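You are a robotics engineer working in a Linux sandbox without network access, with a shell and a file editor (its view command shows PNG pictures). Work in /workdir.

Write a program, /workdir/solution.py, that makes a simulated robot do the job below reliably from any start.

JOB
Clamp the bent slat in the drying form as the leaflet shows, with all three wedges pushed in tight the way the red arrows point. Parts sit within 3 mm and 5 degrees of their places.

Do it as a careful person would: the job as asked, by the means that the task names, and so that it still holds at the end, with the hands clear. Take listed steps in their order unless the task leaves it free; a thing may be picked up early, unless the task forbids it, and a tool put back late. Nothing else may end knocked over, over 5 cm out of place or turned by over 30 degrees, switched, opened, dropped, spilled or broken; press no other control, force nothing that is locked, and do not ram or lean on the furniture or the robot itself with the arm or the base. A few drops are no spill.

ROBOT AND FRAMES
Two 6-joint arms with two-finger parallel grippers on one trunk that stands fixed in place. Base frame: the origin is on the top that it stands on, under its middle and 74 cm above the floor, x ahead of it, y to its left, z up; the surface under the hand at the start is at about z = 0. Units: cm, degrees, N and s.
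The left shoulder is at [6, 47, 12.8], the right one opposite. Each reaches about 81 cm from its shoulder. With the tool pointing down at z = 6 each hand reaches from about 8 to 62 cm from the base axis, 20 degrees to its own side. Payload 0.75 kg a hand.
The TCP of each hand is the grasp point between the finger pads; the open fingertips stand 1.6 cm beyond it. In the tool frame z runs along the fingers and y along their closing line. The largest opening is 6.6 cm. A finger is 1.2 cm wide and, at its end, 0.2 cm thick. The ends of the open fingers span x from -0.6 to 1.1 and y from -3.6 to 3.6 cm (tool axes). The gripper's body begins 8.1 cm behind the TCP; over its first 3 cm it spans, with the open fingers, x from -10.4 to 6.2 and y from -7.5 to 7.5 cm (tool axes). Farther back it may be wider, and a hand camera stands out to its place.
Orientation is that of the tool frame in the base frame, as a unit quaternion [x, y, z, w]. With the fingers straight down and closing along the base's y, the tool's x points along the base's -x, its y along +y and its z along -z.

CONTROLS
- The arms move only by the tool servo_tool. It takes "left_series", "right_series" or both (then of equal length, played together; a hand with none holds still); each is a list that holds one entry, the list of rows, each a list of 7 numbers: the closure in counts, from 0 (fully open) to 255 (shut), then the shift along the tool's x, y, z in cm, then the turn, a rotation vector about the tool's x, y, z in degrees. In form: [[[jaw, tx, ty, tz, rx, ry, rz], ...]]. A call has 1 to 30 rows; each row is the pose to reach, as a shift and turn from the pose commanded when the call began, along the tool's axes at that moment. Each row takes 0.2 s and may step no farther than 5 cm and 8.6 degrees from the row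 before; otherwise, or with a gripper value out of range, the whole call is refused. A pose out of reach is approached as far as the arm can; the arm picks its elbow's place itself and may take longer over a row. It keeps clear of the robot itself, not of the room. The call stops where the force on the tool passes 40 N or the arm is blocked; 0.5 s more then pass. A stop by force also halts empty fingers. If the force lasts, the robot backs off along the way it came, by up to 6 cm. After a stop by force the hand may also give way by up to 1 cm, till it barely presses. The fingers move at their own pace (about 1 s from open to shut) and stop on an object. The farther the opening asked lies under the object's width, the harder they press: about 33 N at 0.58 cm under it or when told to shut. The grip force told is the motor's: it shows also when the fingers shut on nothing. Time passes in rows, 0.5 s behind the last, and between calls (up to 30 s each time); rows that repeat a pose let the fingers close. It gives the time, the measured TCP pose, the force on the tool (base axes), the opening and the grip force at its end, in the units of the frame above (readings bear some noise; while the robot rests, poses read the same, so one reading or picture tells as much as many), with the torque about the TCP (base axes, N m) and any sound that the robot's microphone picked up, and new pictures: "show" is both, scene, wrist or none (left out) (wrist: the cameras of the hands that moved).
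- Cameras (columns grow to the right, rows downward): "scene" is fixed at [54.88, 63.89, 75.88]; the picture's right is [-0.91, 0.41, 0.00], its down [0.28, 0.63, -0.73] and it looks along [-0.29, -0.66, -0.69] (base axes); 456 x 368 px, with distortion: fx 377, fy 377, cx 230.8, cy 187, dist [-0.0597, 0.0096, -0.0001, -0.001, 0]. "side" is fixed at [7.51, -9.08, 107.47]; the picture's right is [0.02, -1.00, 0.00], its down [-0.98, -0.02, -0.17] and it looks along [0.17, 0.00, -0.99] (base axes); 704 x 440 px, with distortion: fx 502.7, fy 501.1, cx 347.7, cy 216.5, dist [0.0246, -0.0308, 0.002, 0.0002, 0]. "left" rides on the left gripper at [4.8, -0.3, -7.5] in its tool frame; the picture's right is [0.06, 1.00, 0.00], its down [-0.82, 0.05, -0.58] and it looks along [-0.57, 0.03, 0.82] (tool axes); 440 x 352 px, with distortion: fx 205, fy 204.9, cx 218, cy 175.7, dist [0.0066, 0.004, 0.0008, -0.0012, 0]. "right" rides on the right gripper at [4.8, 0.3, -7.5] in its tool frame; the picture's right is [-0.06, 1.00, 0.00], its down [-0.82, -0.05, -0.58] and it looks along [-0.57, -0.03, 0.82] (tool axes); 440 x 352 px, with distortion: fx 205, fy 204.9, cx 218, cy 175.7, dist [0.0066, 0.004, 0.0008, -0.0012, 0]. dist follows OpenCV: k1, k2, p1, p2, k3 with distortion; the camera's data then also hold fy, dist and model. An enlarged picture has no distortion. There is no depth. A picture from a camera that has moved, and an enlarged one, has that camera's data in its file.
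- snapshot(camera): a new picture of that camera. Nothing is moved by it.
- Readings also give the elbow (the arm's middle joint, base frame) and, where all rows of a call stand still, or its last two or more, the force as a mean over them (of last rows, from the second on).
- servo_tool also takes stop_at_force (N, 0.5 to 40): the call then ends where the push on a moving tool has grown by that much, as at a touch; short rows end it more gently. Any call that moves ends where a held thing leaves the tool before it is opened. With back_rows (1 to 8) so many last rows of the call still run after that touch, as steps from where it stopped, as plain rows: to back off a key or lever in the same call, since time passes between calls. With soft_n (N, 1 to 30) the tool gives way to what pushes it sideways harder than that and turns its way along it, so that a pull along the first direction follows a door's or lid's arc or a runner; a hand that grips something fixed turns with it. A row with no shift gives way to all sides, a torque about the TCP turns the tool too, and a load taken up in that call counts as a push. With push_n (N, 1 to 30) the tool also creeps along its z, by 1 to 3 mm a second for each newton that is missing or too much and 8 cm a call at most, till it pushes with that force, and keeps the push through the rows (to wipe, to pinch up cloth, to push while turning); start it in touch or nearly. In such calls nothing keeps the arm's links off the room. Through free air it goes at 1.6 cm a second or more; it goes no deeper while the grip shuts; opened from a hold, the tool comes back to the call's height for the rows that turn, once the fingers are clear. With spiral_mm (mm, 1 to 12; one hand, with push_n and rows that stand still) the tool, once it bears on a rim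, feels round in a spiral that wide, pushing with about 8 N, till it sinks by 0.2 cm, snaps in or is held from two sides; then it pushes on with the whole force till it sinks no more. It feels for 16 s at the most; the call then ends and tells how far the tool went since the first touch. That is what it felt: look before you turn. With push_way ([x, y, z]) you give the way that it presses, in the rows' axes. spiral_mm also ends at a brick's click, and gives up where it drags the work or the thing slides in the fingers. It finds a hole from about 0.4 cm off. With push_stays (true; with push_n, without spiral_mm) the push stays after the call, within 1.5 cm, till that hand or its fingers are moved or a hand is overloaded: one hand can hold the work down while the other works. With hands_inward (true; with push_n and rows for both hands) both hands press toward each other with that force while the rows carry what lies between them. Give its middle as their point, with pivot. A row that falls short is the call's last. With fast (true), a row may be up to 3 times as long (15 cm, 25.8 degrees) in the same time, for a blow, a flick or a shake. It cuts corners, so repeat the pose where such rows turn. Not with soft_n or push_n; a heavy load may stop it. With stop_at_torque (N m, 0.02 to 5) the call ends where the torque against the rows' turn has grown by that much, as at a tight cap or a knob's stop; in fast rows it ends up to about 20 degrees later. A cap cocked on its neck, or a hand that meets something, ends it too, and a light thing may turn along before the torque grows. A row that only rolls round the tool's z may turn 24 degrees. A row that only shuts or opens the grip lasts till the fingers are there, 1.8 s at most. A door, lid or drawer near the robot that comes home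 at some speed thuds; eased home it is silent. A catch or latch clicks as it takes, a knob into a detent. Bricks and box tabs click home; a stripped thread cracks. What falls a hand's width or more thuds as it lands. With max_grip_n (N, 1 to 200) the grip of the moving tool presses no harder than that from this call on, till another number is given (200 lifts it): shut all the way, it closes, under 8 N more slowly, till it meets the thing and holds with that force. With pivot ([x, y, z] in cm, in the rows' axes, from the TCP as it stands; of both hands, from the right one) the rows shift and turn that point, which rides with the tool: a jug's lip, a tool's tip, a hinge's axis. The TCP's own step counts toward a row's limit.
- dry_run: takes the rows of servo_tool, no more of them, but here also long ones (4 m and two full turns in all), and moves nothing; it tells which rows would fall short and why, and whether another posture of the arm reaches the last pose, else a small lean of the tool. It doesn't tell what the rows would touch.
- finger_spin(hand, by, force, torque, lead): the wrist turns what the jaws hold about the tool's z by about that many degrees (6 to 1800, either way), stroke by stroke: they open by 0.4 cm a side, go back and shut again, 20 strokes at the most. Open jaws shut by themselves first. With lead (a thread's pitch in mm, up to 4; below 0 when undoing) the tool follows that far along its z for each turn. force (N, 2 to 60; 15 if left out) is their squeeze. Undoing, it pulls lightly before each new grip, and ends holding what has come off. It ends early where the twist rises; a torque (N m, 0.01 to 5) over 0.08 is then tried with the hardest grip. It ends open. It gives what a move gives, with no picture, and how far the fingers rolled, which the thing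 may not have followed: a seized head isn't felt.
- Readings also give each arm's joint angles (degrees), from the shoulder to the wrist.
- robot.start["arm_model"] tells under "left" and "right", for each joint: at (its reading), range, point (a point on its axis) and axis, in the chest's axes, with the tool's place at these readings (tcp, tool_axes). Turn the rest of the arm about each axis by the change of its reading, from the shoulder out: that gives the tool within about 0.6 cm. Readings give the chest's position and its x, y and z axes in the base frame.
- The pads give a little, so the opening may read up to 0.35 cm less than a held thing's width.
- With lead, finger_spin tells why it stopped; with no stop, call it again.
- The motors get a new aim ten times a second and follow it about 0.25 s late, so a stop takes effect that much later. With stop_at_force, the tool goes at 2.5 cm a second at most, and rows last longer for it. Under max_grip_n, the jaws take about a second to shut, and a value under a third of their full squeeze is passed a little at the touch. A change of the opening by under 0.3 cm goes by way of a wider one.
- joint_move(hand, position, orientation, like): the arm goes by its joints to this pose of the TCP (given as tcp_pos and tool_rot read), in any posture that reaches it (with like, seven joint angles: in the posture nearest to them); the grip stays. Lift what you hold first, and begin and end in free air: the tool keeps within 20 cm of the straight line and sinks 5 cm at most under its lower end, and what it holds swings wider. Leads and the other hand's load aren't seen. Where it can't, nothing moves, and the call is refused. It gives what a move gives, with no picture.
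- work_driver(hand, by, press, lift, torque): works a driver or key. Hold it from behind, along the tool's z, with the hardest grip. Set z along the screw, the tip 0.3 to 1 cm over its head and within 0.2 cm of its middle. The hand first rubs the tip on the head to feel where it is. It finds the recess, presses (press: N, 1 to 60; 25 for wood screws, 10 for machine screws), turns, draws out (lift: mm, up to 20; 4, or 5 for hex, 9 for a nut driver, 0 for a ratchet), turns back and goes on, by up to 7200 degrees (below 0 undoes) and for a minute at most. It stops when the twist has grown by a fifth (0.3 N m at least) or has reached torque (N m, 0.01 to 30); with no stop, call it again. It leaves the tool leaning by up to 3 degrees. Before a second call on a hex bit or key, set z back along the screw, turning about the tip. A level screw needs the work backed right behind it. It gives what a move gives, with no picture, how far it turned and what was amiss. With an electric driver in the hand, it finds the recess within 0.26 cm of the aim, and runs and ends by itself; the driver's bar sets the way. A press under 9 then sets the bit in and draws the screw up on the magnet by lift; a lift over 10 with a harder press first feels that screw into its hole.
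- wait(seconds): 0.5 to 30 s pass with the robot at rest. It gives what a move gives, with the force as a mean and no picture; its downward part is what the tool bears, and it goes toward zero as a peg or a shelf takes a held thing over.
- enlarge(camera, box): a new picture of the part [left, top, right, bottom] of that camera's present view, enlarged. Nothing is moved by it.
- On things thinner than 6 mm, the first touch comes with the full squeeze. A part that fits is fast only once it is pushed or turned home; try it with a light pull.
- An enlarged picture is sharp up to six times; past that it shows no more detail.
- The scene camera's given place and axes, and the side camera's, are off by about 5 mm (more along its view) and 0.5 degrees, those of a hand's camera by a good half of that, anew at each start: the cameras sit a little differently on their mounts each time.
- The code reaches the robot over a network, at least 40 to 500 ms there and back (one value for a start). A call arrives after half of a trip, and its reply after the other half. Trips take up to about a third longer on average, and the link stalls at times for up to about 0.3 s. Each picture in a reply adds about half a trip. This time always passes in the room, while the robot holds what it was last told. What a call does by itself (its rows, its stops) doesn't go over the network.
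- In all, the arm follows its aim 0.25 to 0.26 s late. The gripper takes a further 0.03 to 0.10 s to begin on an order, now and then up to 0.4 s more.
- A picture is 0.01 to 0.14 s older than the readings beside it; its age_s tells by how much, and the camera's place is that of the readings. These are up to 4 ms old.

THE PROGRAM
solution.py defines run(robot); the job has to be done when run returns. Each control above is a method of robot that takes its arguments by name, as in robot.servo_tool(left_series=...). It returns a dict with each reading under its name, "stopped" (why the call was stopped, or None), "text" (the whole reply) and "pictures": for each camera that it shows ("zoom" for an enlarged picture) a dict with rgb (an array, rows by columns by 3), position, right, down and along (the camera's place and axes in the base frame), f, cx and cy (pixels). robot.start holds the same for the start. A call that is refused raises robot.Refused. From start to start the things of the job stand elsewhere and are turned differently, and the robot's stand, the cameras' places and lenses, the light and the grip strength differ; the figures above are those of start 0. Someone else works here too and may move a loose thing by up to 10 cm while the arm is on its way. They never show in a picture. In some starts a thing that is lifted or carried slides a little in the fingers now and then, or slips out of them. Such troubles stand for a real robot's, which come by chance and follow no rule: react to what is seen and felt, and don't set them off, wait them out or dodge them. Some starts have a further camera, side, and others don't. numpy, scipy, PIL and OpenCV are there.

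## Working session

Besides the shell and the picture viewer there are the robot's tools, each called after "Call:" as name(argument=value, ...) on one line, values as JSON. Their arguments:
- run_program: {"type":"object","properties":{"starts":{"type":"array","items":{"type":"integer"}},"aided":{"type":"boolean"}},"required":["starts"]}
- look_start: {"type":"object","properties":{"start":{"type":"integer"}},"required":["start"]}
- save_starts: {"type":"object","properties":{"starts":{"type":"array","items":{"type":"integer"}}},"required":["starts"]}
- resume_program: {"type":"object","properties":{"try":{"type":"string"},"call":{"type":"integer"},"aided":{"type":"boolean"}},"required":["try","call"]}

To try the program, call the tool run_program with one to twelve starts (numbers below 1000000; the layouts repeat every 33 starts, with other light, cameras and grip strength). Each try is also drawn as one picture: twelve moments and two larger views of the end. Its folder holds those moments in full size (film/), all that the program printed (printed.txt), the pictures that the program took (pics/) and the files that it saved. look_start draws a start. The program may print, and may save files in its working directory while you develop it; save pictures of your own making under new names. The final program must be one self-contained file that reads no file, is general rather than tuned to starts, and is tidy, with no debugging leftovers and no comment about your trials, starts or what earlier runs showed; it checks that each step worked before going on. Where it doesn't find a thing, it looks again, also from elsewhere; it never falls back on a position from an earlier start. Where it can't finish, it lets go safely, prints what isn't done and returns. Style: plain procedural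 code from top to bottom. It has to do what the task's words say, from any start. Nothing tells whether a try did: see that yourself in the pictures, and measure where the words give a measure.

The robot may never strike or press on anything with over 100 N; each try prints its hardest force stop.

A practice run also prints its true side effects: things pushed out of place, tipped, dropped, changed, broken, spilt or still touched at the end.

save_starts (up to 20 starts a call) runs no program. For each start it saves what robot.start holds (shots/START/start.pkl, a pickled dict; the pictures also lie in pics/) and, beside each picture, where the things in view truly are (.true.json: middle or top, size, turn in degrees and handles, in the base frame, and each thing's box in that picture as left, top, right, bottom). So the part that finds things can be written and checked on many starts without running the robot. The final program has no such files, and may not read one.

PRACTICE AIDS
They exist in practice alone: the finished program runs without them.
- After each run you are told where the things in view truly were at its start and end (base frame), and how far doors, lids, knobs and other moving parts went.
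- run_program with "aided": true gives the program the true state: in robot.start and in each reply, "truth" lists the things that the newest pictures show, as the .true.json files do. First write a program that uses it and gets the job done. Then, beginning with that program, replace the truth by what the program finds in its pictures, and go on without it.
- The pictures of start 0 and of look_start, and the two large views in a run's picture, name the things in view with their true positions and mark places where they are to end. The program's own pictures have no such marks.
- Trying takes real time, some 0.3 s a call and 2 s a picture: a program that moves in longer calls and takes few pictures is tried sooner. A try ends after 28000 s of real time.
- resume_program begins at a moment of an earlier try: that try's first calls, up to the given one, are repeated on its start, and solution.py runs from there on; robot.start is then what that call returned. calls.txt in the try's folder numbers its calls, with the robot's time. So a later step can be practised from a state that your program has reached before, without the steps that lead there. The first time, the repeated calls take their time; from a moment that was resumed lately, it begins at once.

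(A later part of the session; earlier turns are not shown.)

View /workdir/runs/001_start0/pics/001_zoom.png

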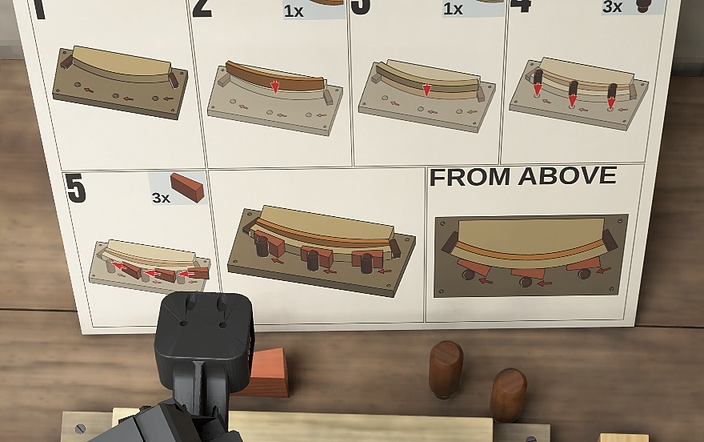

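View /workdir/runs/001_start0/pics/003_zoom.png

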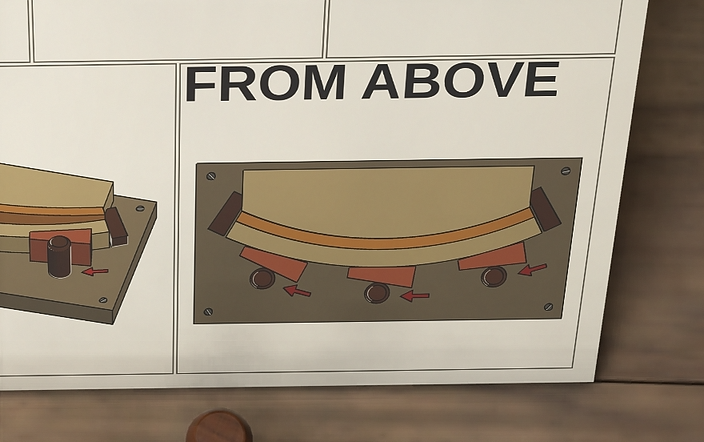

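View /workdir/runs/001_start0/pics/002_zoom.png

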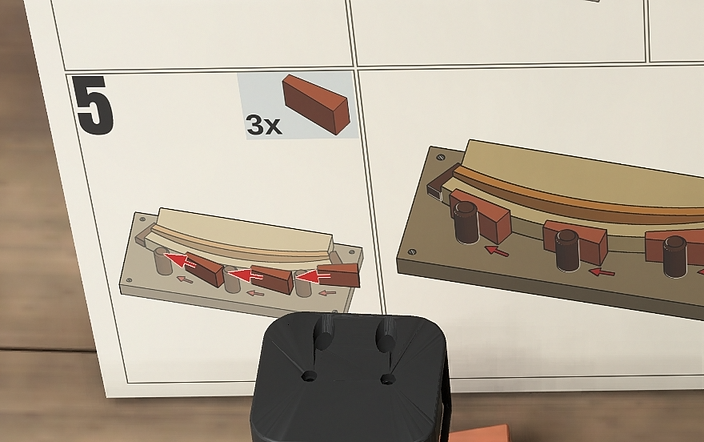

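View /workdir/runs/001_start0/pics/007_zoom.png

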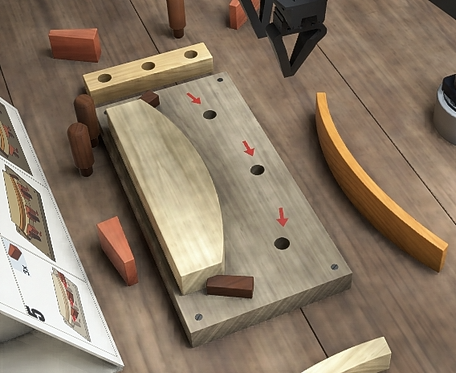

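View /workdir/runs/001_start0/film.png

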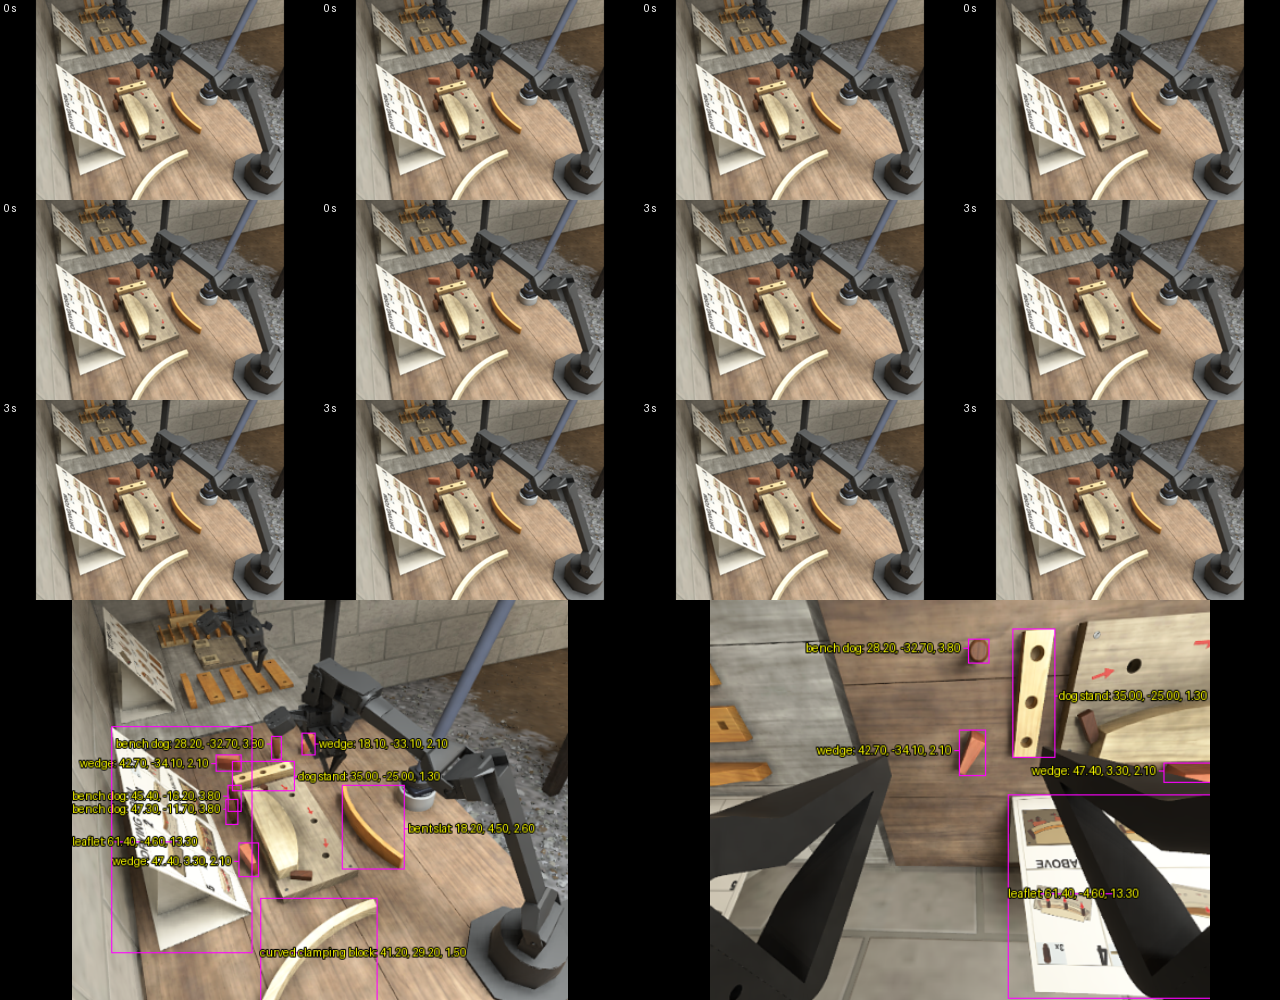

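```bash
cd /workdir; mkdir -p dev v; cat > dev/lay.py <<'EOF'
import pickle, json, glob, numpy as np, cv2
for s in range(20):
    d=pickle.load(open(f'shots/{s}/start.pkl','rb'))
    print('==',s, list(d['pictures']), 'L',d['left_tcp_pos'],'R',d['right_tcp_pos'], d['chest position'], d['arm_model']['left']['point'][1])
    for c,p in d['pictures'].items():
        if c in('scene','side'): print('   ',c,p['rgb'].shape,np.round(p['position'],1),np.round(p['along'],2),p['f'])
    t=json.load(open(f'shots/{s}/pics/000_side.true.json'))['things']
    for x in t: print('     ',x['name'],x['centre'],x['size'],x['yaw'],x['tilt'])
EOF
python3 dev/lay.py
```

```text
== 0 ['scene', 'right', 'left', 'side'] L [28.71, 2.58, 23.36] R [31.73, -33.55, 31.23] [-0.02, 0.01, 12.81] [6.0, 47.0, 0.0]
    scene (368, 456, 3) [54.9 63.9 75.9] [-0.29 -0.66 -0.69] 377.0
    side (440, 704, 3) [  7.5  -9.1 107.5] [ 0.17  0.   -0.99] 502.7
      bent slat [18.2, 4.5, 2.6] [28.4, 4.4, 5.2] 92.0 0
      curved clamping block [41.2, 29.2, 1.5] [30.2, 5.4, 3.0] 21.0 0
      bench dog [45.4, -16.2, 3.8] [2.4, 2.4, 7.6] 171.0 0
      wedge [18.1, -33.1, 2.1] [6.4, 2.4, 4.2] -138.0 0
      bench dog [28.2, -32.7, 3.8] [2.4, 2.4, 7.6] 45.0 0
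      wedge [42.7, -34.1, 2.1] [6.4, 2.4, 4.2] 153.0 0
      bench dog [47.3, -11.7, 3.8] [2.4, 2.4, 7.6] 113.0 0
      wedge [47.4, 3.3, 2.1] [6.4, 2.4, 4.2] -85.0 0
      dog stand [35.0, -25.0, 1.3] [3.6, 17.0, 2.6] -90.0 0
      leaflet [61.4, -4.6, 13.3] [42.0, 19.3, 26.5] -88.0 0
== 1 ['scene', 'right', 'left', 'side'] L [34.84, 5.1, 23.4] R [34.34, -23.66, 23.54] [0.02, 0.0, 12.79] [6.0, 47.0, 0.0]
    scene (368, 456, 3) [  -2.5 -109.1   87.6] [ 0.25  0.76 -0.6 ] 467.8
    side (440, 704, 3) [ 67.9 125.2 118.3] [-0.22 -0.74 -0.63] 595.9
      bent slat [30.4, 16.4, 2.6] [28.4, 4.4, 5.2] -162.0 0
      curved clamping block [32.4, 33.7, 1.5] [30.2, 5.4, 3.0] -8.0 0
      bench dog [48.5, -20.8, 1.2] [2.4, 2.4, 7.6] -89.0 90
      wedge [21.7, -38.4, 2.1] [6.4, 2.4, 4.2] -46.0 0
      bench dog [47.6, -30.3, 3.8] [2.4, 2.4, 7.6] -77.0 0
      wedge [21.1, -22.0, 2.1] [6.4, 2.4, 4.2] -100.0 0
      bench dog [47.5, -13.0, 3.8] [2.4, 2.4, 7.6] -175.0 0
      wedge [41.4, -45.1, 2.1] [6.4, 2.4, 4.2] -72.0 0
      dog stand [35.0, -35.0, 1.3] [3.6, 17.0, 2.6] -90.0 0
      leaflet [62.2, -12.7, 13.3] [42.0, 19.3, 26.5] -90.0 0
== 2 ['scene', 'right', 'left', 'side'] L [28.78, 2.03, 23.37] R [28.52, -30.64, 35.22] [0.0, -0.01, 12.78] [6.0, 47.0, 0.0]
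    scene (368, 456, 3) [-49.9 -82.5 107.5] [ 0.54  0.47 -0.7 ] 467.8
    side (440, 704, 3) [-40.6  46.4  68.1] [ 0.58 -0.57 -0.58] 532.0
      bent slat [39.9, 10.2, 2.6] [28.4, 4.4, 5.2] 135.0 0
      curved clamping block [31.2, 32.0, 1.5] [30.2, 5.4, 3.0] 178.0 0
      bench dog [10.2, -31.5, 3.8] [2.4, 2.4, 7.6] 96.0 0
      wedge [21.2, -56.9, 2.1] [6.4, 2.4, 4.2] -83.0 0
      bench dog [49.2, -9.9, 1.2] [2.4, 2.4, 7.6] -89.0 90
      wedge [17.6, -8.2, 2.1] [6.4, 2.4, 4.2] -9.0 0
      bench dog [21.4, -18.9, 3.8] [2.4, 2.4, 7.6] -94.0 0
      wedge [30.9, -53.9, 2.1] [6.4, 2.4, 4.2] 167.0 0
      dog stand [35.0, -35.0, 1.3] [3.6, 17.0, 2.6] -90.0 0
      leaflet [62.7, -11.5, 13.3] [42.0, 19.3, 26.5] -90.0 0
== 3 ['scene', 'right', 'left', 'side'] L [32.59, 13.48, 23.54] R [32.26, -14.29, 23.5] [-0.0, 0.01, 12.8] [6.0, 47.0, 0.0]
    scene (368, 456, 3) [-0.6 64.8 90.7] [ 0.2  -0.55 -0.81] 357.2
    side (440, 704, 3) [-23.8 -39.4  90.7] [ 0.45  0.36 -0.82] 506.6
      bent slat [31.7, 23.7, 2.6] [28.4, 4.4, 5.2] 173.0 0
      curved clamping block [47.4, 42.5, 1.5] [30.2, 5.4, 3.0] 28.0 0
      bench dog [20.5, -20.8, 1.2] [2.4, 2.4, 7.6] 106.0 90
      wedge [22.0, -39.7, 2.1] [6.4, 2.4, 4.2] -154.0 0
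      bench dog [8.1, -20.7, 3.8] [2.4, 2.4, 7.6] -50.0 0
      wedge [10.0, -6.6, 2.1] [6.4, 2.4, 4.2] -133.0 0
      bench dog [20.7, 6.5, 3.8] [2.4, 2.4, 7.6] -157.0 0
      wedge [31.2, -36.2, 2.1] [6.4, 2.4, 4.2] -86.0 0
      dog stand [35.0, -25.0, 1.3] [3.6, 17.0, 2.6] -90.0 0
      leaflet [56.3, -10.1, 13.3] [42.0, 19.3, 26.5] -94.0 0
== 4 ['scene', 'right', 'left', 'side'] L [34.9, 4.95, 23.4] R [35.16, -32.63, 28.74] [0.01, 0.0, 12.82] [6.0, 47.0, 0.0]
    scene (368, 456, 3) [-19.6 -47.6  93.8] [ 0.45  0.43 -0.79] 396.5
    side (440, 704, 3) [ 53.8 -68.6  81.2] [-0.29  0.58 -0.76] 429.6
      bent slat [23.2, 21.7, 2.6] [28.4, 4.4, 5.2] -169.0 0
      curved clamping block [33.6, 34.6, 1.5] [30.2, 5.4, 3.0] 170.0 0
      bench dog [35.7, -20.9, 3.8] [2.4, 2.4, 7.6] -180.0 0
      wedge [35.4, -33.8, 2.1] [6.4, 2.4, 4.2] 148.0 0
      bench dog [50.0, -28.5, 3.8] [2.4, 2.4, 7.6] 148.0 0
      wedge [45.7, -39.6, 2.1] [6.4, 2.4, 4.2] -52.0 0
      bench dog [15.6, -16.5, 3.8] [2.4, 2.4, 7.6] -48.0 0
      wedge [49.1, -11.3, 2.1] [6.4, 2.4, 4.2] 86.0 0
      dog stand [35.0, -25.0, 1.3] [3.6, 17.0, 2.6] -90.0 0
      leaflet [62.7, -1.2, 13.3] [42.0, 19.3, 26.5] -90.0 0
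== 5 ['scene', 'right', 'left', 'side'] L [28.19, 6.07, 28.36] R [30.58, -17.7, 27.69] [-0.01, -0.01, 12.8] [6.0, 47.0, 0.0]
    scene (368, 456, 3) [51.1 77.9 73.9] [-0.21 -0.71 -0.67] 352.1
    side (440, 704, 3) [-38.1 127.1 116.3] [ 0.42 -0.69 -0.59] 595.9
      bent slat [29.0, 24.0, 2.6] [28.4, 4.4, 5.2] 23.0 0
      curved clamping block [43.9, 42.8, 1.5] [30.2, 5.4, 3.0] 4.0 0
      bench dog [52.6, -33.7, 3.8] [2.4, 2.4, 7.6] 85.0 0
      wedge [57.1, -25.4, 2.1] [6.4, 2.4, 4.2] 26.0 0
      bench dog [19.9, -3.1, 3.8] [2.4, 2.4, 7.6] 6.0 0
      wedge [24.7, -39.3, 2.1] [6.4, 2.4, 4.2] 147.0 0
      bench dog [31.5, -22.3, 3.4] [2.4, 2.4, 7.6] 22.0 38
      wedge [17.7, -21.4, 2.1] [6.4, 2.4, 4.2] -31.0 0
      dog stand [35.0, -25.0, 1.3] [3.6, 17.0, 2.6] -90.0 0
      leaflet [60.7, 7.8, 13.3] [42.0, 19.3, 26.5] -90.0 0
== 6 ['scene', 'right', 'left', 'side'] L [28.79, 1.82, 23.35] R [34.67, -30.07, 23.63] [0.0, -0.01, 12.8] [6.0, 47.0, 0.0]
    scene (368, 456, 3) [44.3 79.2 80.9] [-0.15 -0.7  -0.7 ] 340.9
    side (440, 704, 3) [-63.3 159.2 157.4] [ 0.36 -0.69 -0.62] 595.9
      bent slat [33.6, 21.4, 2.6] [28.4, 4.4, 5.2] -8.0 0
      curved clamping block [33.6, 40.9, 1.5] [30.2, 5.4, 3.0] 28.0 0
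      bench dog [47.3, -42.2, 3.8] [2.4, 2.4, 7.6] 176.0 0
      wedge [30.0, -40.8, 2.1] [6.4, 2.4, 4.2] -171.0 0
      bench dog [13.0, -24.0, 3.8] [2.4, 2.4, 7.6] 69.0 0
      wedge [52.9, -30.8, 2.1] [6.4, 2.4, 4.2] 24.0 0
      bench dog [48.5, -3.6, 3.8] [2.4, 2.4, 7.6] 40.0 0
      wedge [49.1, -13.7, 2.1] [6.4, 2.4, 4.2] -103.0 0
      dog stand [35.0, -25.0, 1.3] [3.6, 17.0, 2.6] -90.0 0
      leaflet [62.7, -1.5, 13.3] [42.0, 19.3, 26.5] -90.0 0
== 7 ['scene', 'right', 'left', 'side'] L [33.8, 9.9, 23.43] R [31.27, -16.27, 23.5] [-0.01, 0.0, 12.8] [6.0, 47.0, 0.0]
    scene (368, 456, 3) [-29.8  77.2 107.8] [ 0.43 -0.54 -0.73] 467.8
    side (440, 704, 3) [ 48.8 -92.9 107.8] [-0.17  0.63 -0.76] 595.9
      bent slat [36.0, 22.5, 2.6] [28.4, 4.4, 5.2] -173.0 0
      curved clamping block [43.6, 38.8, 1.5] [30.2, 5.4, 3.0] -17.0 0
      bench dog [24.5, -15.8, 3.8] [2.4, 2.4, 7.6] -104.0 0
      wedge [37.9, -42.3, 2.1] [6.4, 2.4, 4.2] 67.0 0
      bench dog [48.6, -4.6, 3.8] [2.4, 2.4, 7.6] -50.0 0
      wedge [18.5, -25.0, 2.1] [6.4, 2.4, 4.2] -156.0 0
      bench dog [19.1, -11.2, 3.8] [2.4, 2.4, 7.6] -174.0 0
      wedge [28.3, -37.3, 2.1] [6.4, 2.4, 4.2] 153.0 0
      dog stand [35.0, -25.0, 1.3] [3.6, 17.0, 2.6] -90.0 0
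      leaflet [62.7, -1.5, 13.3] [42.0, 19.3, 26.5] -90.0 0
== 8 ['scene', 'right', 'left', 'side'] L [35.02, 4.34, 23.39] R [31.48, -27.48, 30.53] [-0.03, -0.02, 12.81] [6.0, 47.0, 0.0]
    scene (368, 456, 3) [-28.5  92.4 150.1] [ 0.3  -0.55 -0.78] 467.8
    side (440, 704, 3) [-8.4 57.  85.8] [ 0.32 -0.58 -0.75] 408.3
      bent slat [37.5, 19.6, 2.6] [28.4, 4.4, 5.2] 11.0 0
      curved clamping block [37.0, 35.1, 1.5] [30.2, 5.4, 3.0] -19.0 0
      bench dog [19.2, -24.9, 3.8] [2.4, 2.4, 7.6] -172.0 0
      wedge [46.8, -28.7, 2.1] [6.4, 2.4, 4.2] -88.0 0
      bench dog [21.3, 1.9, 3.8] [2.4, 2.4, 7.6] 103.0 0
      wedge [28.0, -32.0, 2.1] [6.4, 2.4, 4.2] 32.0 0
      bench dog [53.4, -36.4, 3.8] [2.4, 2.4, 7.6] 121.0 0
      wedge [23.8, -41.6, 2.1] [6.4, 2.4, 4.2] -59.0 0
      dog stand [35.0, -25.0, 1.3] [3.6, 17.0, 2.6] -90.0 0
      leaflet [62.7, -1.5, 13.3] [42.0, 19.3, 26.5] -90.0 0
== 9 ['scene', 'right', 'left', 'side'] L [34.68, 6.36, 23.37] R [30.74, -28.27, 30.23] [0.01, 0.01, 12.8] [6.0, 47.0, 0.0]
    scene (368, 456, 3) [-39.7  70.5 120.7] [ 0.42 -0.48 -0.77] 467.8
    side (440, 704, 3) [ 59.9 -74.8  76.2] [-0.29  0.64 -0.72] 473.2
      bent slat [46.1, 22.9, 2.6] [28.4, 4.4, 5.2] -176.0 0
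      curved clamping block [38.1, 43.4, 1.5] [30.2, 5.4, 3.0] -12.0 0
      bench dog [15.8, -22.2, 3.8] [2.4, 2.4, 7.6] 95.0 0
      wedge [59.6, -35.4, 2.1] [6.4, 2.4, 4.2] 140.0 0
      bench dog [18.4, 2.6, 3.8] [2.4, 2.4, 7.6] 147.0 0
      wedge [35.9, -37.2, 2.1] [6.4, 2.4, 4.2] 53.0 0
      bench dog [18.5, -35.4, 3.8] [2.4, 2.4, 7.6] 84.0 0
      wedge [51.1, -30.0, 2.1] [6.4, 2.4, 4.2] -44.0 0
      dog stand [35.0, -25.0, 1.3] [3.6, 17.0, 2.6] -90.0 0
      leaflet [62.1, -3.2, 13.3] [42.0, 19.3, 26.5] -89.0 0
== 10 ['scene', 'right', 'left', 'side'] L [34.79, 5.67, 23.34] R [31.22, -31.77, 28.6] [-0.02, 0.0, 12.8] [6.0, 47.0, 0.0]
    scene (368, 456, 3) [-66.3 103.  122. ] [ 0.5  -0.62 -0.61] 467.8
    side (440, 704, 3) [-29.7  55.   77.5] [ 0.47 -0.58 -0.66] 519.8
      bent slat [28.0, 13.2, 2.6] [28.4, 4.4, 5.2] -171.0 0
      curved clamping block [29.0, 33.1, 1.5] [30.2, 5.4, 3.0] 1.0 0
      bench dog [46.1, -11.1, 3.8] [2.4, 2.4, 7.6] 33.0 0
      wedge [40.2, -47.2, 2.1] [6.4, 2.4, 4.2] 51.0 0
      bench dog [19.7, -18.2, 3.8] [2.4, 2.4, 7.6] -38.0 0
      wedge [10.9, -31.6, 2.1] [6.4, 2.4, 4.2] 12.0 0
      bench dog [9.3, -17.6, 3.8] [2.4, 2.4, 7.6] -58.0 0
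      wedge [20.8, -35.5, 2.1] [6.4, 2.4, 4.2] 33.0 0
      dog stand [35.0, -35.0, 1.3] [3.6, 17.0, 2.6] -90.0 0
      leaflet [60.8, -13.2, 13.3] [42.0, 19.3, 26.5] -92.0 0
== 11 ['scene', 'right', 'left', 'side'] L [39.69, 46.94, 28.73] R [31.28, -37.97, 29.31] [-0.02, -0.0, 12.81] [6.0, 47.0, 0.0]
    scene (368, 456, 3) [-52.  -99.8 130.4] [ 0.49  0.56 -0.67] 467.8
    side (440, 704, 3) [-32.7  93.6  92.7] [ 0.49 -0.67 -0.56] 595.9
      bent slat [35.8, 23.0, 2.6] [28.4, 4.4, 5.2] 177.0 0
      curved clamping block [31.9, 35.7, 1.5] [30.2, 5.4, 3.0] -176.0 0
      bench dog [45.8, -35.7, 3.8] [2.4, 2.4, 7.6] -110.0 0
      wedge [-1.1, -10.9, 2.1] [6.4, 2.4, 4.2] 122.0 0
      bench dog [42.4, -29.6, 3.8] [2.4, 2.4, 7.6] 98.0 0
      wedge [28.7, -35.4, 2.1] [6.4, 2.4, 4.2] -4.0 0
      bench dog [37.3, -37.4, 3.8] [2.4, 2.4, 7.6] -72.0 0
      wedge [20.1, -38.1, 2.1] [6.4, 2.4, 4.2] 167.0 0
      dog stand [25.0, -25.0, 1.3] [3.6, 17.0, 2.6] -90.0 0
      round peg [37.0, 64.0, 2.3] [0.8, 0.8, 3.4] -90.0 0
      peg stand [37.0, 66.5, 0.9] [9.0, 3.2, 1.8] -90.0 0
      narrow slat [29.7, 64.7, 1.0] [4.0, 15.7, 2.0] -3.0 0
      round peg [37.0, 69.0, 2.3] [0.8, 0.8, 3.4] -90.0 0
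      wide splat [21.2, 64.7, 1.0] [5.8, 17.7, 2.0] -1.0 0
      leaflet [48.3, -4.3, 13.3] [42.0, 19.3, 26.5] -83.0 0
== 12 ['scene', 'right', 'left', 'side'] L [34.59, 6.85, 23.36] R [35.62, -21.71, 23.51] [0.02, 0.0, 12.79] [6.0, 47.0, 0.0]
    scene (368, 456, 3) [ -40.6 -108.4  142.6] [ 0.4   0.56 -0.73] 467.8
    side (440, 704, 3) [-17.6  62.6  91. ] [ 0.44 -0.53 -0.73] 471.1
      bent slat [26.2, 26.6, 2.6] [28.4, 4.4, 5.2] 172.0 0
      curved clamping block [42.1, 42.8, 1.5] [30.2, 5.4, 3.0] -21.0 0
      bench dog [39.1, -38.5, 3.8] [2.4, 2.4, 7.6] 155.0 0
      wedge [22.9, -32.2, 2.1] [6.4, 2.4, 4.2] 10.0 0
      bench dog [51.4, -32.7, 3.8] [2.4, 2.4, 7.6] 52.0 0
      wedge [23.6, -16.9, 2.1] [6.4, 2.4, 4.2] -125.0 0
      bench dog [21.0, 4.4, 3.8] [2.4, 2.4, 7.6] -159.0 0
      wedge [53.4, -43.1, 2.1] [6.4, 2.4, 4.2] 108.0 0
      dog stand [35.0, -25.0, 1.3] [3.6, 17.0, 2.6] -90.0 0
      leaflet [58.8, -4.2, 13.3] [42.0, 19.3, 26.5] -95.0 0
== 13 ['scene', 'right', 'left', 'side'] L [39.65, 47.03, 27.36] R [29.16, -40.74, 27.86] [0.0, 0.01, 12.79] [6.0, 47.0, 0.0]
    scene (368, 456, 3) [-23.9  95.  156.6] [ 0.26 -0.55 -0.79] 467.8
    side (440, 704, 3) [-4.  54.5 96.8] [ 0.23 -0.56 -0.79] 520.6
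      bent slat [18.9, 3.2, 2.6] [28.4, 4.4, 5.2] -93.0 0
      curved clamping block [31.8, 34.6, 1.5] [30.2, 5.4, 3.0] -177.0 0
      bench dog [47.8, -25.4, 3.8] [2.4, 2.4, 7.6] 175.0 0
      wedge [10.7, -25.8, 2.1] [6.4, 2.4, 4.2] -136.0 0
      bench dog [19.1, -14.7, 3.8] [2.4, 2.4, 7.6] -177.0 0
      wedge [30.8, -38.8, 2.1] [6.4, 2.4, 4.2] 131.0 0
      bench dog [14.0, -35.5, 3.8] [2.4, 2.4, 7.6] 119.0 0
      wedge [52.7, -31.1, 2.1] [6.4, 2.4, 4.2] 80.0 0
      round peg [47.0, 64.0, 2.3] [0.8, 0.8, 3.4] -90.0 0
      dog stand [35.0, -25.0, 1.3] [3.6, 17.0, 2.6] -90.0 0
      narrow slat [39.7, 64.7, 1.0] [4.0, 15.7, 2.0] -3.0 0
      wide splat [31.2, 64.7, 1.0] [5.8, 17.7, 2.0] -1.0 0
      peg stand [47.0, 66.5, 0.9] [9.0, 3.2, 1.8] -90.0 0
      round peg [47.0, 69.0, 2.3] [0.8, 0.8, 3.4] -90.0 0
      narrow slat [22.5, 64.7, 1.0] [4.0, 15.7, 2.0] 2.0 0
== 14 ['scene', 'right', 'left', 'side'] L [39.67, 47.1, 28.54] R [30.21, -35.02, 29.17] [0.02, -0.01, 12.8] [6.0, 47.0, 0.0]
    scene (368, 456, 3) [ -51.6 -103.2  134.5] [ 0.47  0.56 -0.69] 467.8
    side (440, 704, 3) [-45.9  94.6  87.2] [ 0.53 -0.68 -0.5 ] 595.9
      bent slat [28.9, 15.8, 2.6] [28.4, 4.4, 5.2] 173.0 0
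      curved clamping block [31.2, 33.9, 1.5] [30.2, 5.4, 3.0] -32.0 0
      bench dog [12.9, -22.7, 3.8] [2.4, 2.4, 7.6] -29.0 0
      wedge [32.6, -40.1, 2.1] [6.4, 2.4, 4.2] 14.0 0
      bench dog [39.3, -38.1, 3.8] [2.4, 2.4, 7.6] -102.0 0
      wedge [1.9, -15.7, 2.1] [6.4, 2.4, 4.2] 48.0 0
      bench dog [14.2, -11.8, 3.8] [2.4, 2.4, 7.6] 120.0 0
      wedge [10.9, -31.8, 2.1] [6.4, 2.4, 4.2] 33.0 0
      dog stand [30.0, -30.0, 1.3] [3.6, 17.0, 2.6] -90.0 0
      round peg [42.0, 59.0, 2.3] [0.8, 0.8, 3.4] -90.0 0
      narrow slat [34.7, 59.7, 1.0] [4.0, 15.7, 2.0] -3.0 0
      peg stand [42.0, 61.5, 0.9] [9.0, 3.2, 1.8] -90.0 0
      round peg [42.0, 64.0, 2.3] [0.8, 0.8, 3.4] -90.0 0
      wide splat [26.2, 59.7, 1.0] [5.8, 17.7, 2.0] -1.0 0
      leaflet [54.8, -16.7, 13.3] [42.0, 19.3, 26.5] -84.0 0
      narrow slat [17.5, 59.7, 1.0] [4.0, 15.7, 2.0] 2.0 0
== 15 ['scene', 'right', 'left', 'side'] L [39.6, 46.96, 25.09] R [32.0, -48.06, 25.72] [-0.0, -0.02, 12.81] [6.0, 47.0, 0.0]
    scene (368, 456, 3) [-36.9  64.3 114.4] [ 0.48 -0.47 -0.74] 449.1
    side (440, 704, 3) [ -73.7 -100.6  122.9] [ 0.61  0.5  -0.62] 595.9
      bent slat [43.9, 13.6, 2.6] [28.4, 4.4, 5.2] -67.0 0
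      curved clamping block [29.5, 34.8, 1.5] [30.2, 5.4, 3.0] 179.0 0
      bench dog [39.5, -45.6, 3.8] [2.4, 2.4, 7.6] -143.0 0
      wedge [22.5, -27.4, 2.1] [6.4, 2.4, 4.2] -157.0 0
      bench dog [28.5, -46.0, 3.8] [2.4, 2.4, 7.6] -24.0 0
      wedge [48.0, -25.1, 2.1] [6.4, 2.4, 4.2] 110.0 0
      bench dog [47.5, -14.7, 3.8] [2.4, 2.4, 7.6] 138.0 0
      wedge [30.7, -53.0, 2.1] [6.4, 2.4, 4.2] -43.0 0
      round peg [47.0, 54.0, 2.3] [0.8, 0.8, 3.4] -90.0 0
      narrow slat [39.7, 54.7, 1.0] [4.0, 15.7, 2.0] -3.0 0
      wide splat [31.2, 54.7, 1.0] [5.8, 17.7, 2.0] -1.0 0
      round peg [47.0, 59.0, 2.3] [0.8, 0.8, 3.4] -90.0 0
      peg stand [47.0, 56.5, 0.9] [9.0, 3.2, 1.8] -90.0 0
      dog stand [35.0, -35.0, 1.3] [3.6, 17.0, 2.6] -90.0 0
      narrow slat [22.5, 54.7, 1.0] [4.0, 15.7, 2.0] 2.0 0
== 16 ['scene', 'right', 'left', 'side'] L [39.65, 47.06, 26.25] R [30.87, -41.47, 26.81] [0.0, -0.01, 12.8] [6.0, 47.0, 0.0]
    scene (368, 456, 3) [-21.6  62.5  82.5] [ 0.47 -0.58 -0.66] 332.1
    side (440, 704, 3) [-57.4 109.8 128.4] [ 0.47 -0.64 -0.62] 595.9
      bent slat [25.4, 15.2, 2.6] [28.4, 4.4, 5.2] -166.0 0
      curved clamping block [27.7, 30.8, 1.5] [30.2, 5.4, 3.0] -19.0 0
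      bench dog [20.9, -50.5, 3.8] [2.4, 2.4, 7.6] 88.0 0
      wedge [55.4, -39.3, 2.1] [6.4, 2.4, 4.2] 2.0 0
      bench dog [34.3, -32.5, 1.2] [2.4, 2.4, 7.6] 84.0 90
      wedge [30.5, -46.2, 2.1] [6.4, 2.4, 4.2] -97.0 0
      bench dog [49.6, -32.0, 3.8] [2.4, 2.4, 7.6] 41.0 0
      wedge [9.2, -29.0, 2.1] [6.4, 2.4, 4.2] -68.0 0
      round peg [47.0, 54.0, 2.3] [0.8, 0.8, 3.4] -90.0 0
      narrow slat [39.7, 54.7, 1.0] [4.0, 15.7, 2.0] -3.0 0
      dog stand [35.4, -35.9, 1.3] [3.6, 17.0, 2.6] -98.0 0
      wide splat [31.2, 54.7, 1.0] [5.8, 17.7, 2.0] -1.0 0
      round peg [47.0, 59.0, 2.3] [0.8, 0.8, 3.4] -90.0 0
      peg stand [47.0, 56.5, 0.9] [9.0, 3.2, 1.8] -90.0 0
      narrow slat [22.5, 54.7, 1.0] [4.0, 15.7, 2.0] 2.0 0
== 17 ['scene', 'right', 'left', 'side'] L [28.8, 2.03, 23.34] R [34.12, -24.06, 26.69] [0.0, -0.01, 12.81] [6.0, 47.0, 0.0]
    scene (368, 456, 3) [-28.4 -78.1 108.2] [ 0.43  0.53 -0.73] 467.8
    side (440, 704, 3) [-38.9 106.9 136.7] [ 0.4  -0.56 -0.73] 595.9
      bent slat [30.4, 24.6, 2.6] [28.4, 4.4, 5.2] 10.0 0
      curved clamping block [40.2, 41.7, 1.5] [30.2, 5.4, 3.0] -178.0 0
      bench dog [19.9, -9.6, 3.8] [2.4, 2.4, 7.6] 14.0 0
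      wedge [21.1, -39.5, 2.1] [6.4, 2.4, 4.2] -84.0 0
      bench dog [48.3, -31.1, 3.8] [2.4, 2.4, 7.6] 36.0 0
      wedge [57.0, -32.9, 2.1] [6.4, 2.4, 4.2] -31.0 0
      bench dog [38.7, -35.1, 3.8] [2.4, 2.4, 7.6] -75.0 0
      wedge [27.3, -37.2, 2.1] [6.4, 2.4, 4.2] 64.0 0
      dog stand [35.0, -25.0, 1.3] [3.6, 17.0, 2.6] -90.0 0
      leaflet [59.7, 3.8, 13.3] [42.0, 19.3, 26.5] -95.0 0
== 18 ['scene', 'right', 'left', 'side'] L [28.81, 0.45, 23.36] R [36.14, -35.38, 23.63] [-0.01, -0.01, 12.82] [6.0, 47.0, 0.0]
    scene (368, 456, 3) [-29.9 -75.  103. ] [ 0.48  0.51 -0.72] 467.8
    side (440, 704, 3) [ 24.2 100.6 151. ] [ 0.06 -0.59 -0.8 ] 595.9
      bent slat [33.6, 18.9, 2.6] [28.4, 4.4, 5.2] -168.0 0
      curved clamping block [42.9, 36.3, 1.5] [30.2, 5.4, 3.0] -176.0 0
      bench dog [32.0, -42.7, 3.8] [2.4, 2.4, 7.6] -153.0 0
      wedge [8.9, -23.7, 2.1] [6.4, 2.4, 4.2] -80.0 0
      bench dog [49.4, -38.6, 3.8] [2.4, 2.4, 7.6] -152.0 0
      wedge [20.0, -15.4, 2.1] [6.4, 2.4, 4.2] 38.0 0
      bench dog [46.2, -31.7, 3.8] [2.4, 2.4, 7.6] 108.0 0
      wedge [51.3, -29.3, 2.1] [6.4, 2.4, 4.2] 86.0 0
      dog stand [35.0, -25.0, 1.3] [3.6, 17.0, 2.6] -90.0 0
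      leaflet [60.8, -2.5, 13.3] [42.0, 19.3, 26.5] -93.0 0
== 19 ['scene', 'right', 'left', 'side'] L [35.02, 4.37, 23.34] R [30.02, -18.65, 27.28] [-0.01, 0.01, 12.81] [6.0, 47.0, 0.0]
    scene (368, 456, 3) [ 57.2  99.8 104.6] [-0.22 -0.67 -0.71] 445.0
    side (440, 704, 3) [-4.4 65.7 81.9] [ 0.42 -0.57 -0.7 ] 449.9
      bent slat [25.5, 25.5, 2.6] [28.4, 4.4, 5.2] -180.0 0
      curved clamping block [50.9, 42.6, 1.5] [30.2, 5.4, 3.0] -22.0 0
      bench dog [46.7, -37.4, 3.8] [2.4, 2.4, 7.6] 8.0 0
      wedge [42.5, -41.4, 2.1] [6.4, 2.4, 4.2] -90.0 0
      bench dog [47.6, 1.7, 3.8] [2.4, 2.4, 7.6] -172.0 0
      wedge [25.1, -42.1, 2.1] [6.4, 2.4, 4.2] 165.0 0
      bench dog [52.9, -30.7, 3.8] [2.4, 2.4, 7.6] 70.0 0
      wedge [18.1, -27.4, 2.1] [6.4, 2.4, 4.2] 32.0 0
      dog stand [35.0, -25.0, 1.3] [3.6, 17.0, 2.6] -90.0 0
      leaflet [62.7, -1.5, 13.3] [42.0, 19.3, 26.5] -90.0 0
```

```bash
cd /workdir; cat > dev/mont.py <<'EOF'
import pickle, numpy as np, cv2, sys
def mont(ims, cols, w=None):
    h=max(i.shape[0] for i in ims); W=max(i.shape[1] for i in ims)
    rows=(len(ims)+cols-1)//cols
    M=np.zeros((rows*h,cols*W,3),np.uint8)
    for k,i in enumerate(ims):
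        M[(k//cols)*h:(k//cols)*h+i.shape[0],(k%cols)*W:(k%cols)*W+i.shape[1]]=i
    return M
if __name__=='__main__':
  for g in range(4):
    ims=[]
    for s in range(g*5,g*5+5):
        d=pickle.load(open(f'shots/{s}/start.pkl','rb'))
        im=d['pictures']['side']['rgb'][...,::-1].copy()
        cv2.putText(im,str(s),(5,25),0,0.8,(0,255,255),2)
        ims.append(im)
    cv2.imwrite(f'v/side{g}.png',mont(ims,2))
  for g in range(2):
    ims=[]
    for s in range(g*10,g*10+10):
        d=pickle.load(open(f'shots/{s}/start.pkl','rb'))
        im=d['pictures']['scene']['rgb'][...,::-1].copy()
        cv2.putText(im,str(s),(5,25),0,0.8,(0,255,255),2)
        ims.append(im)
    cv2.imwrite(f'v/scene{g}.png',mont(ims,4))
EOF
python3 dev/mont.py
```

```text
(no output)
```

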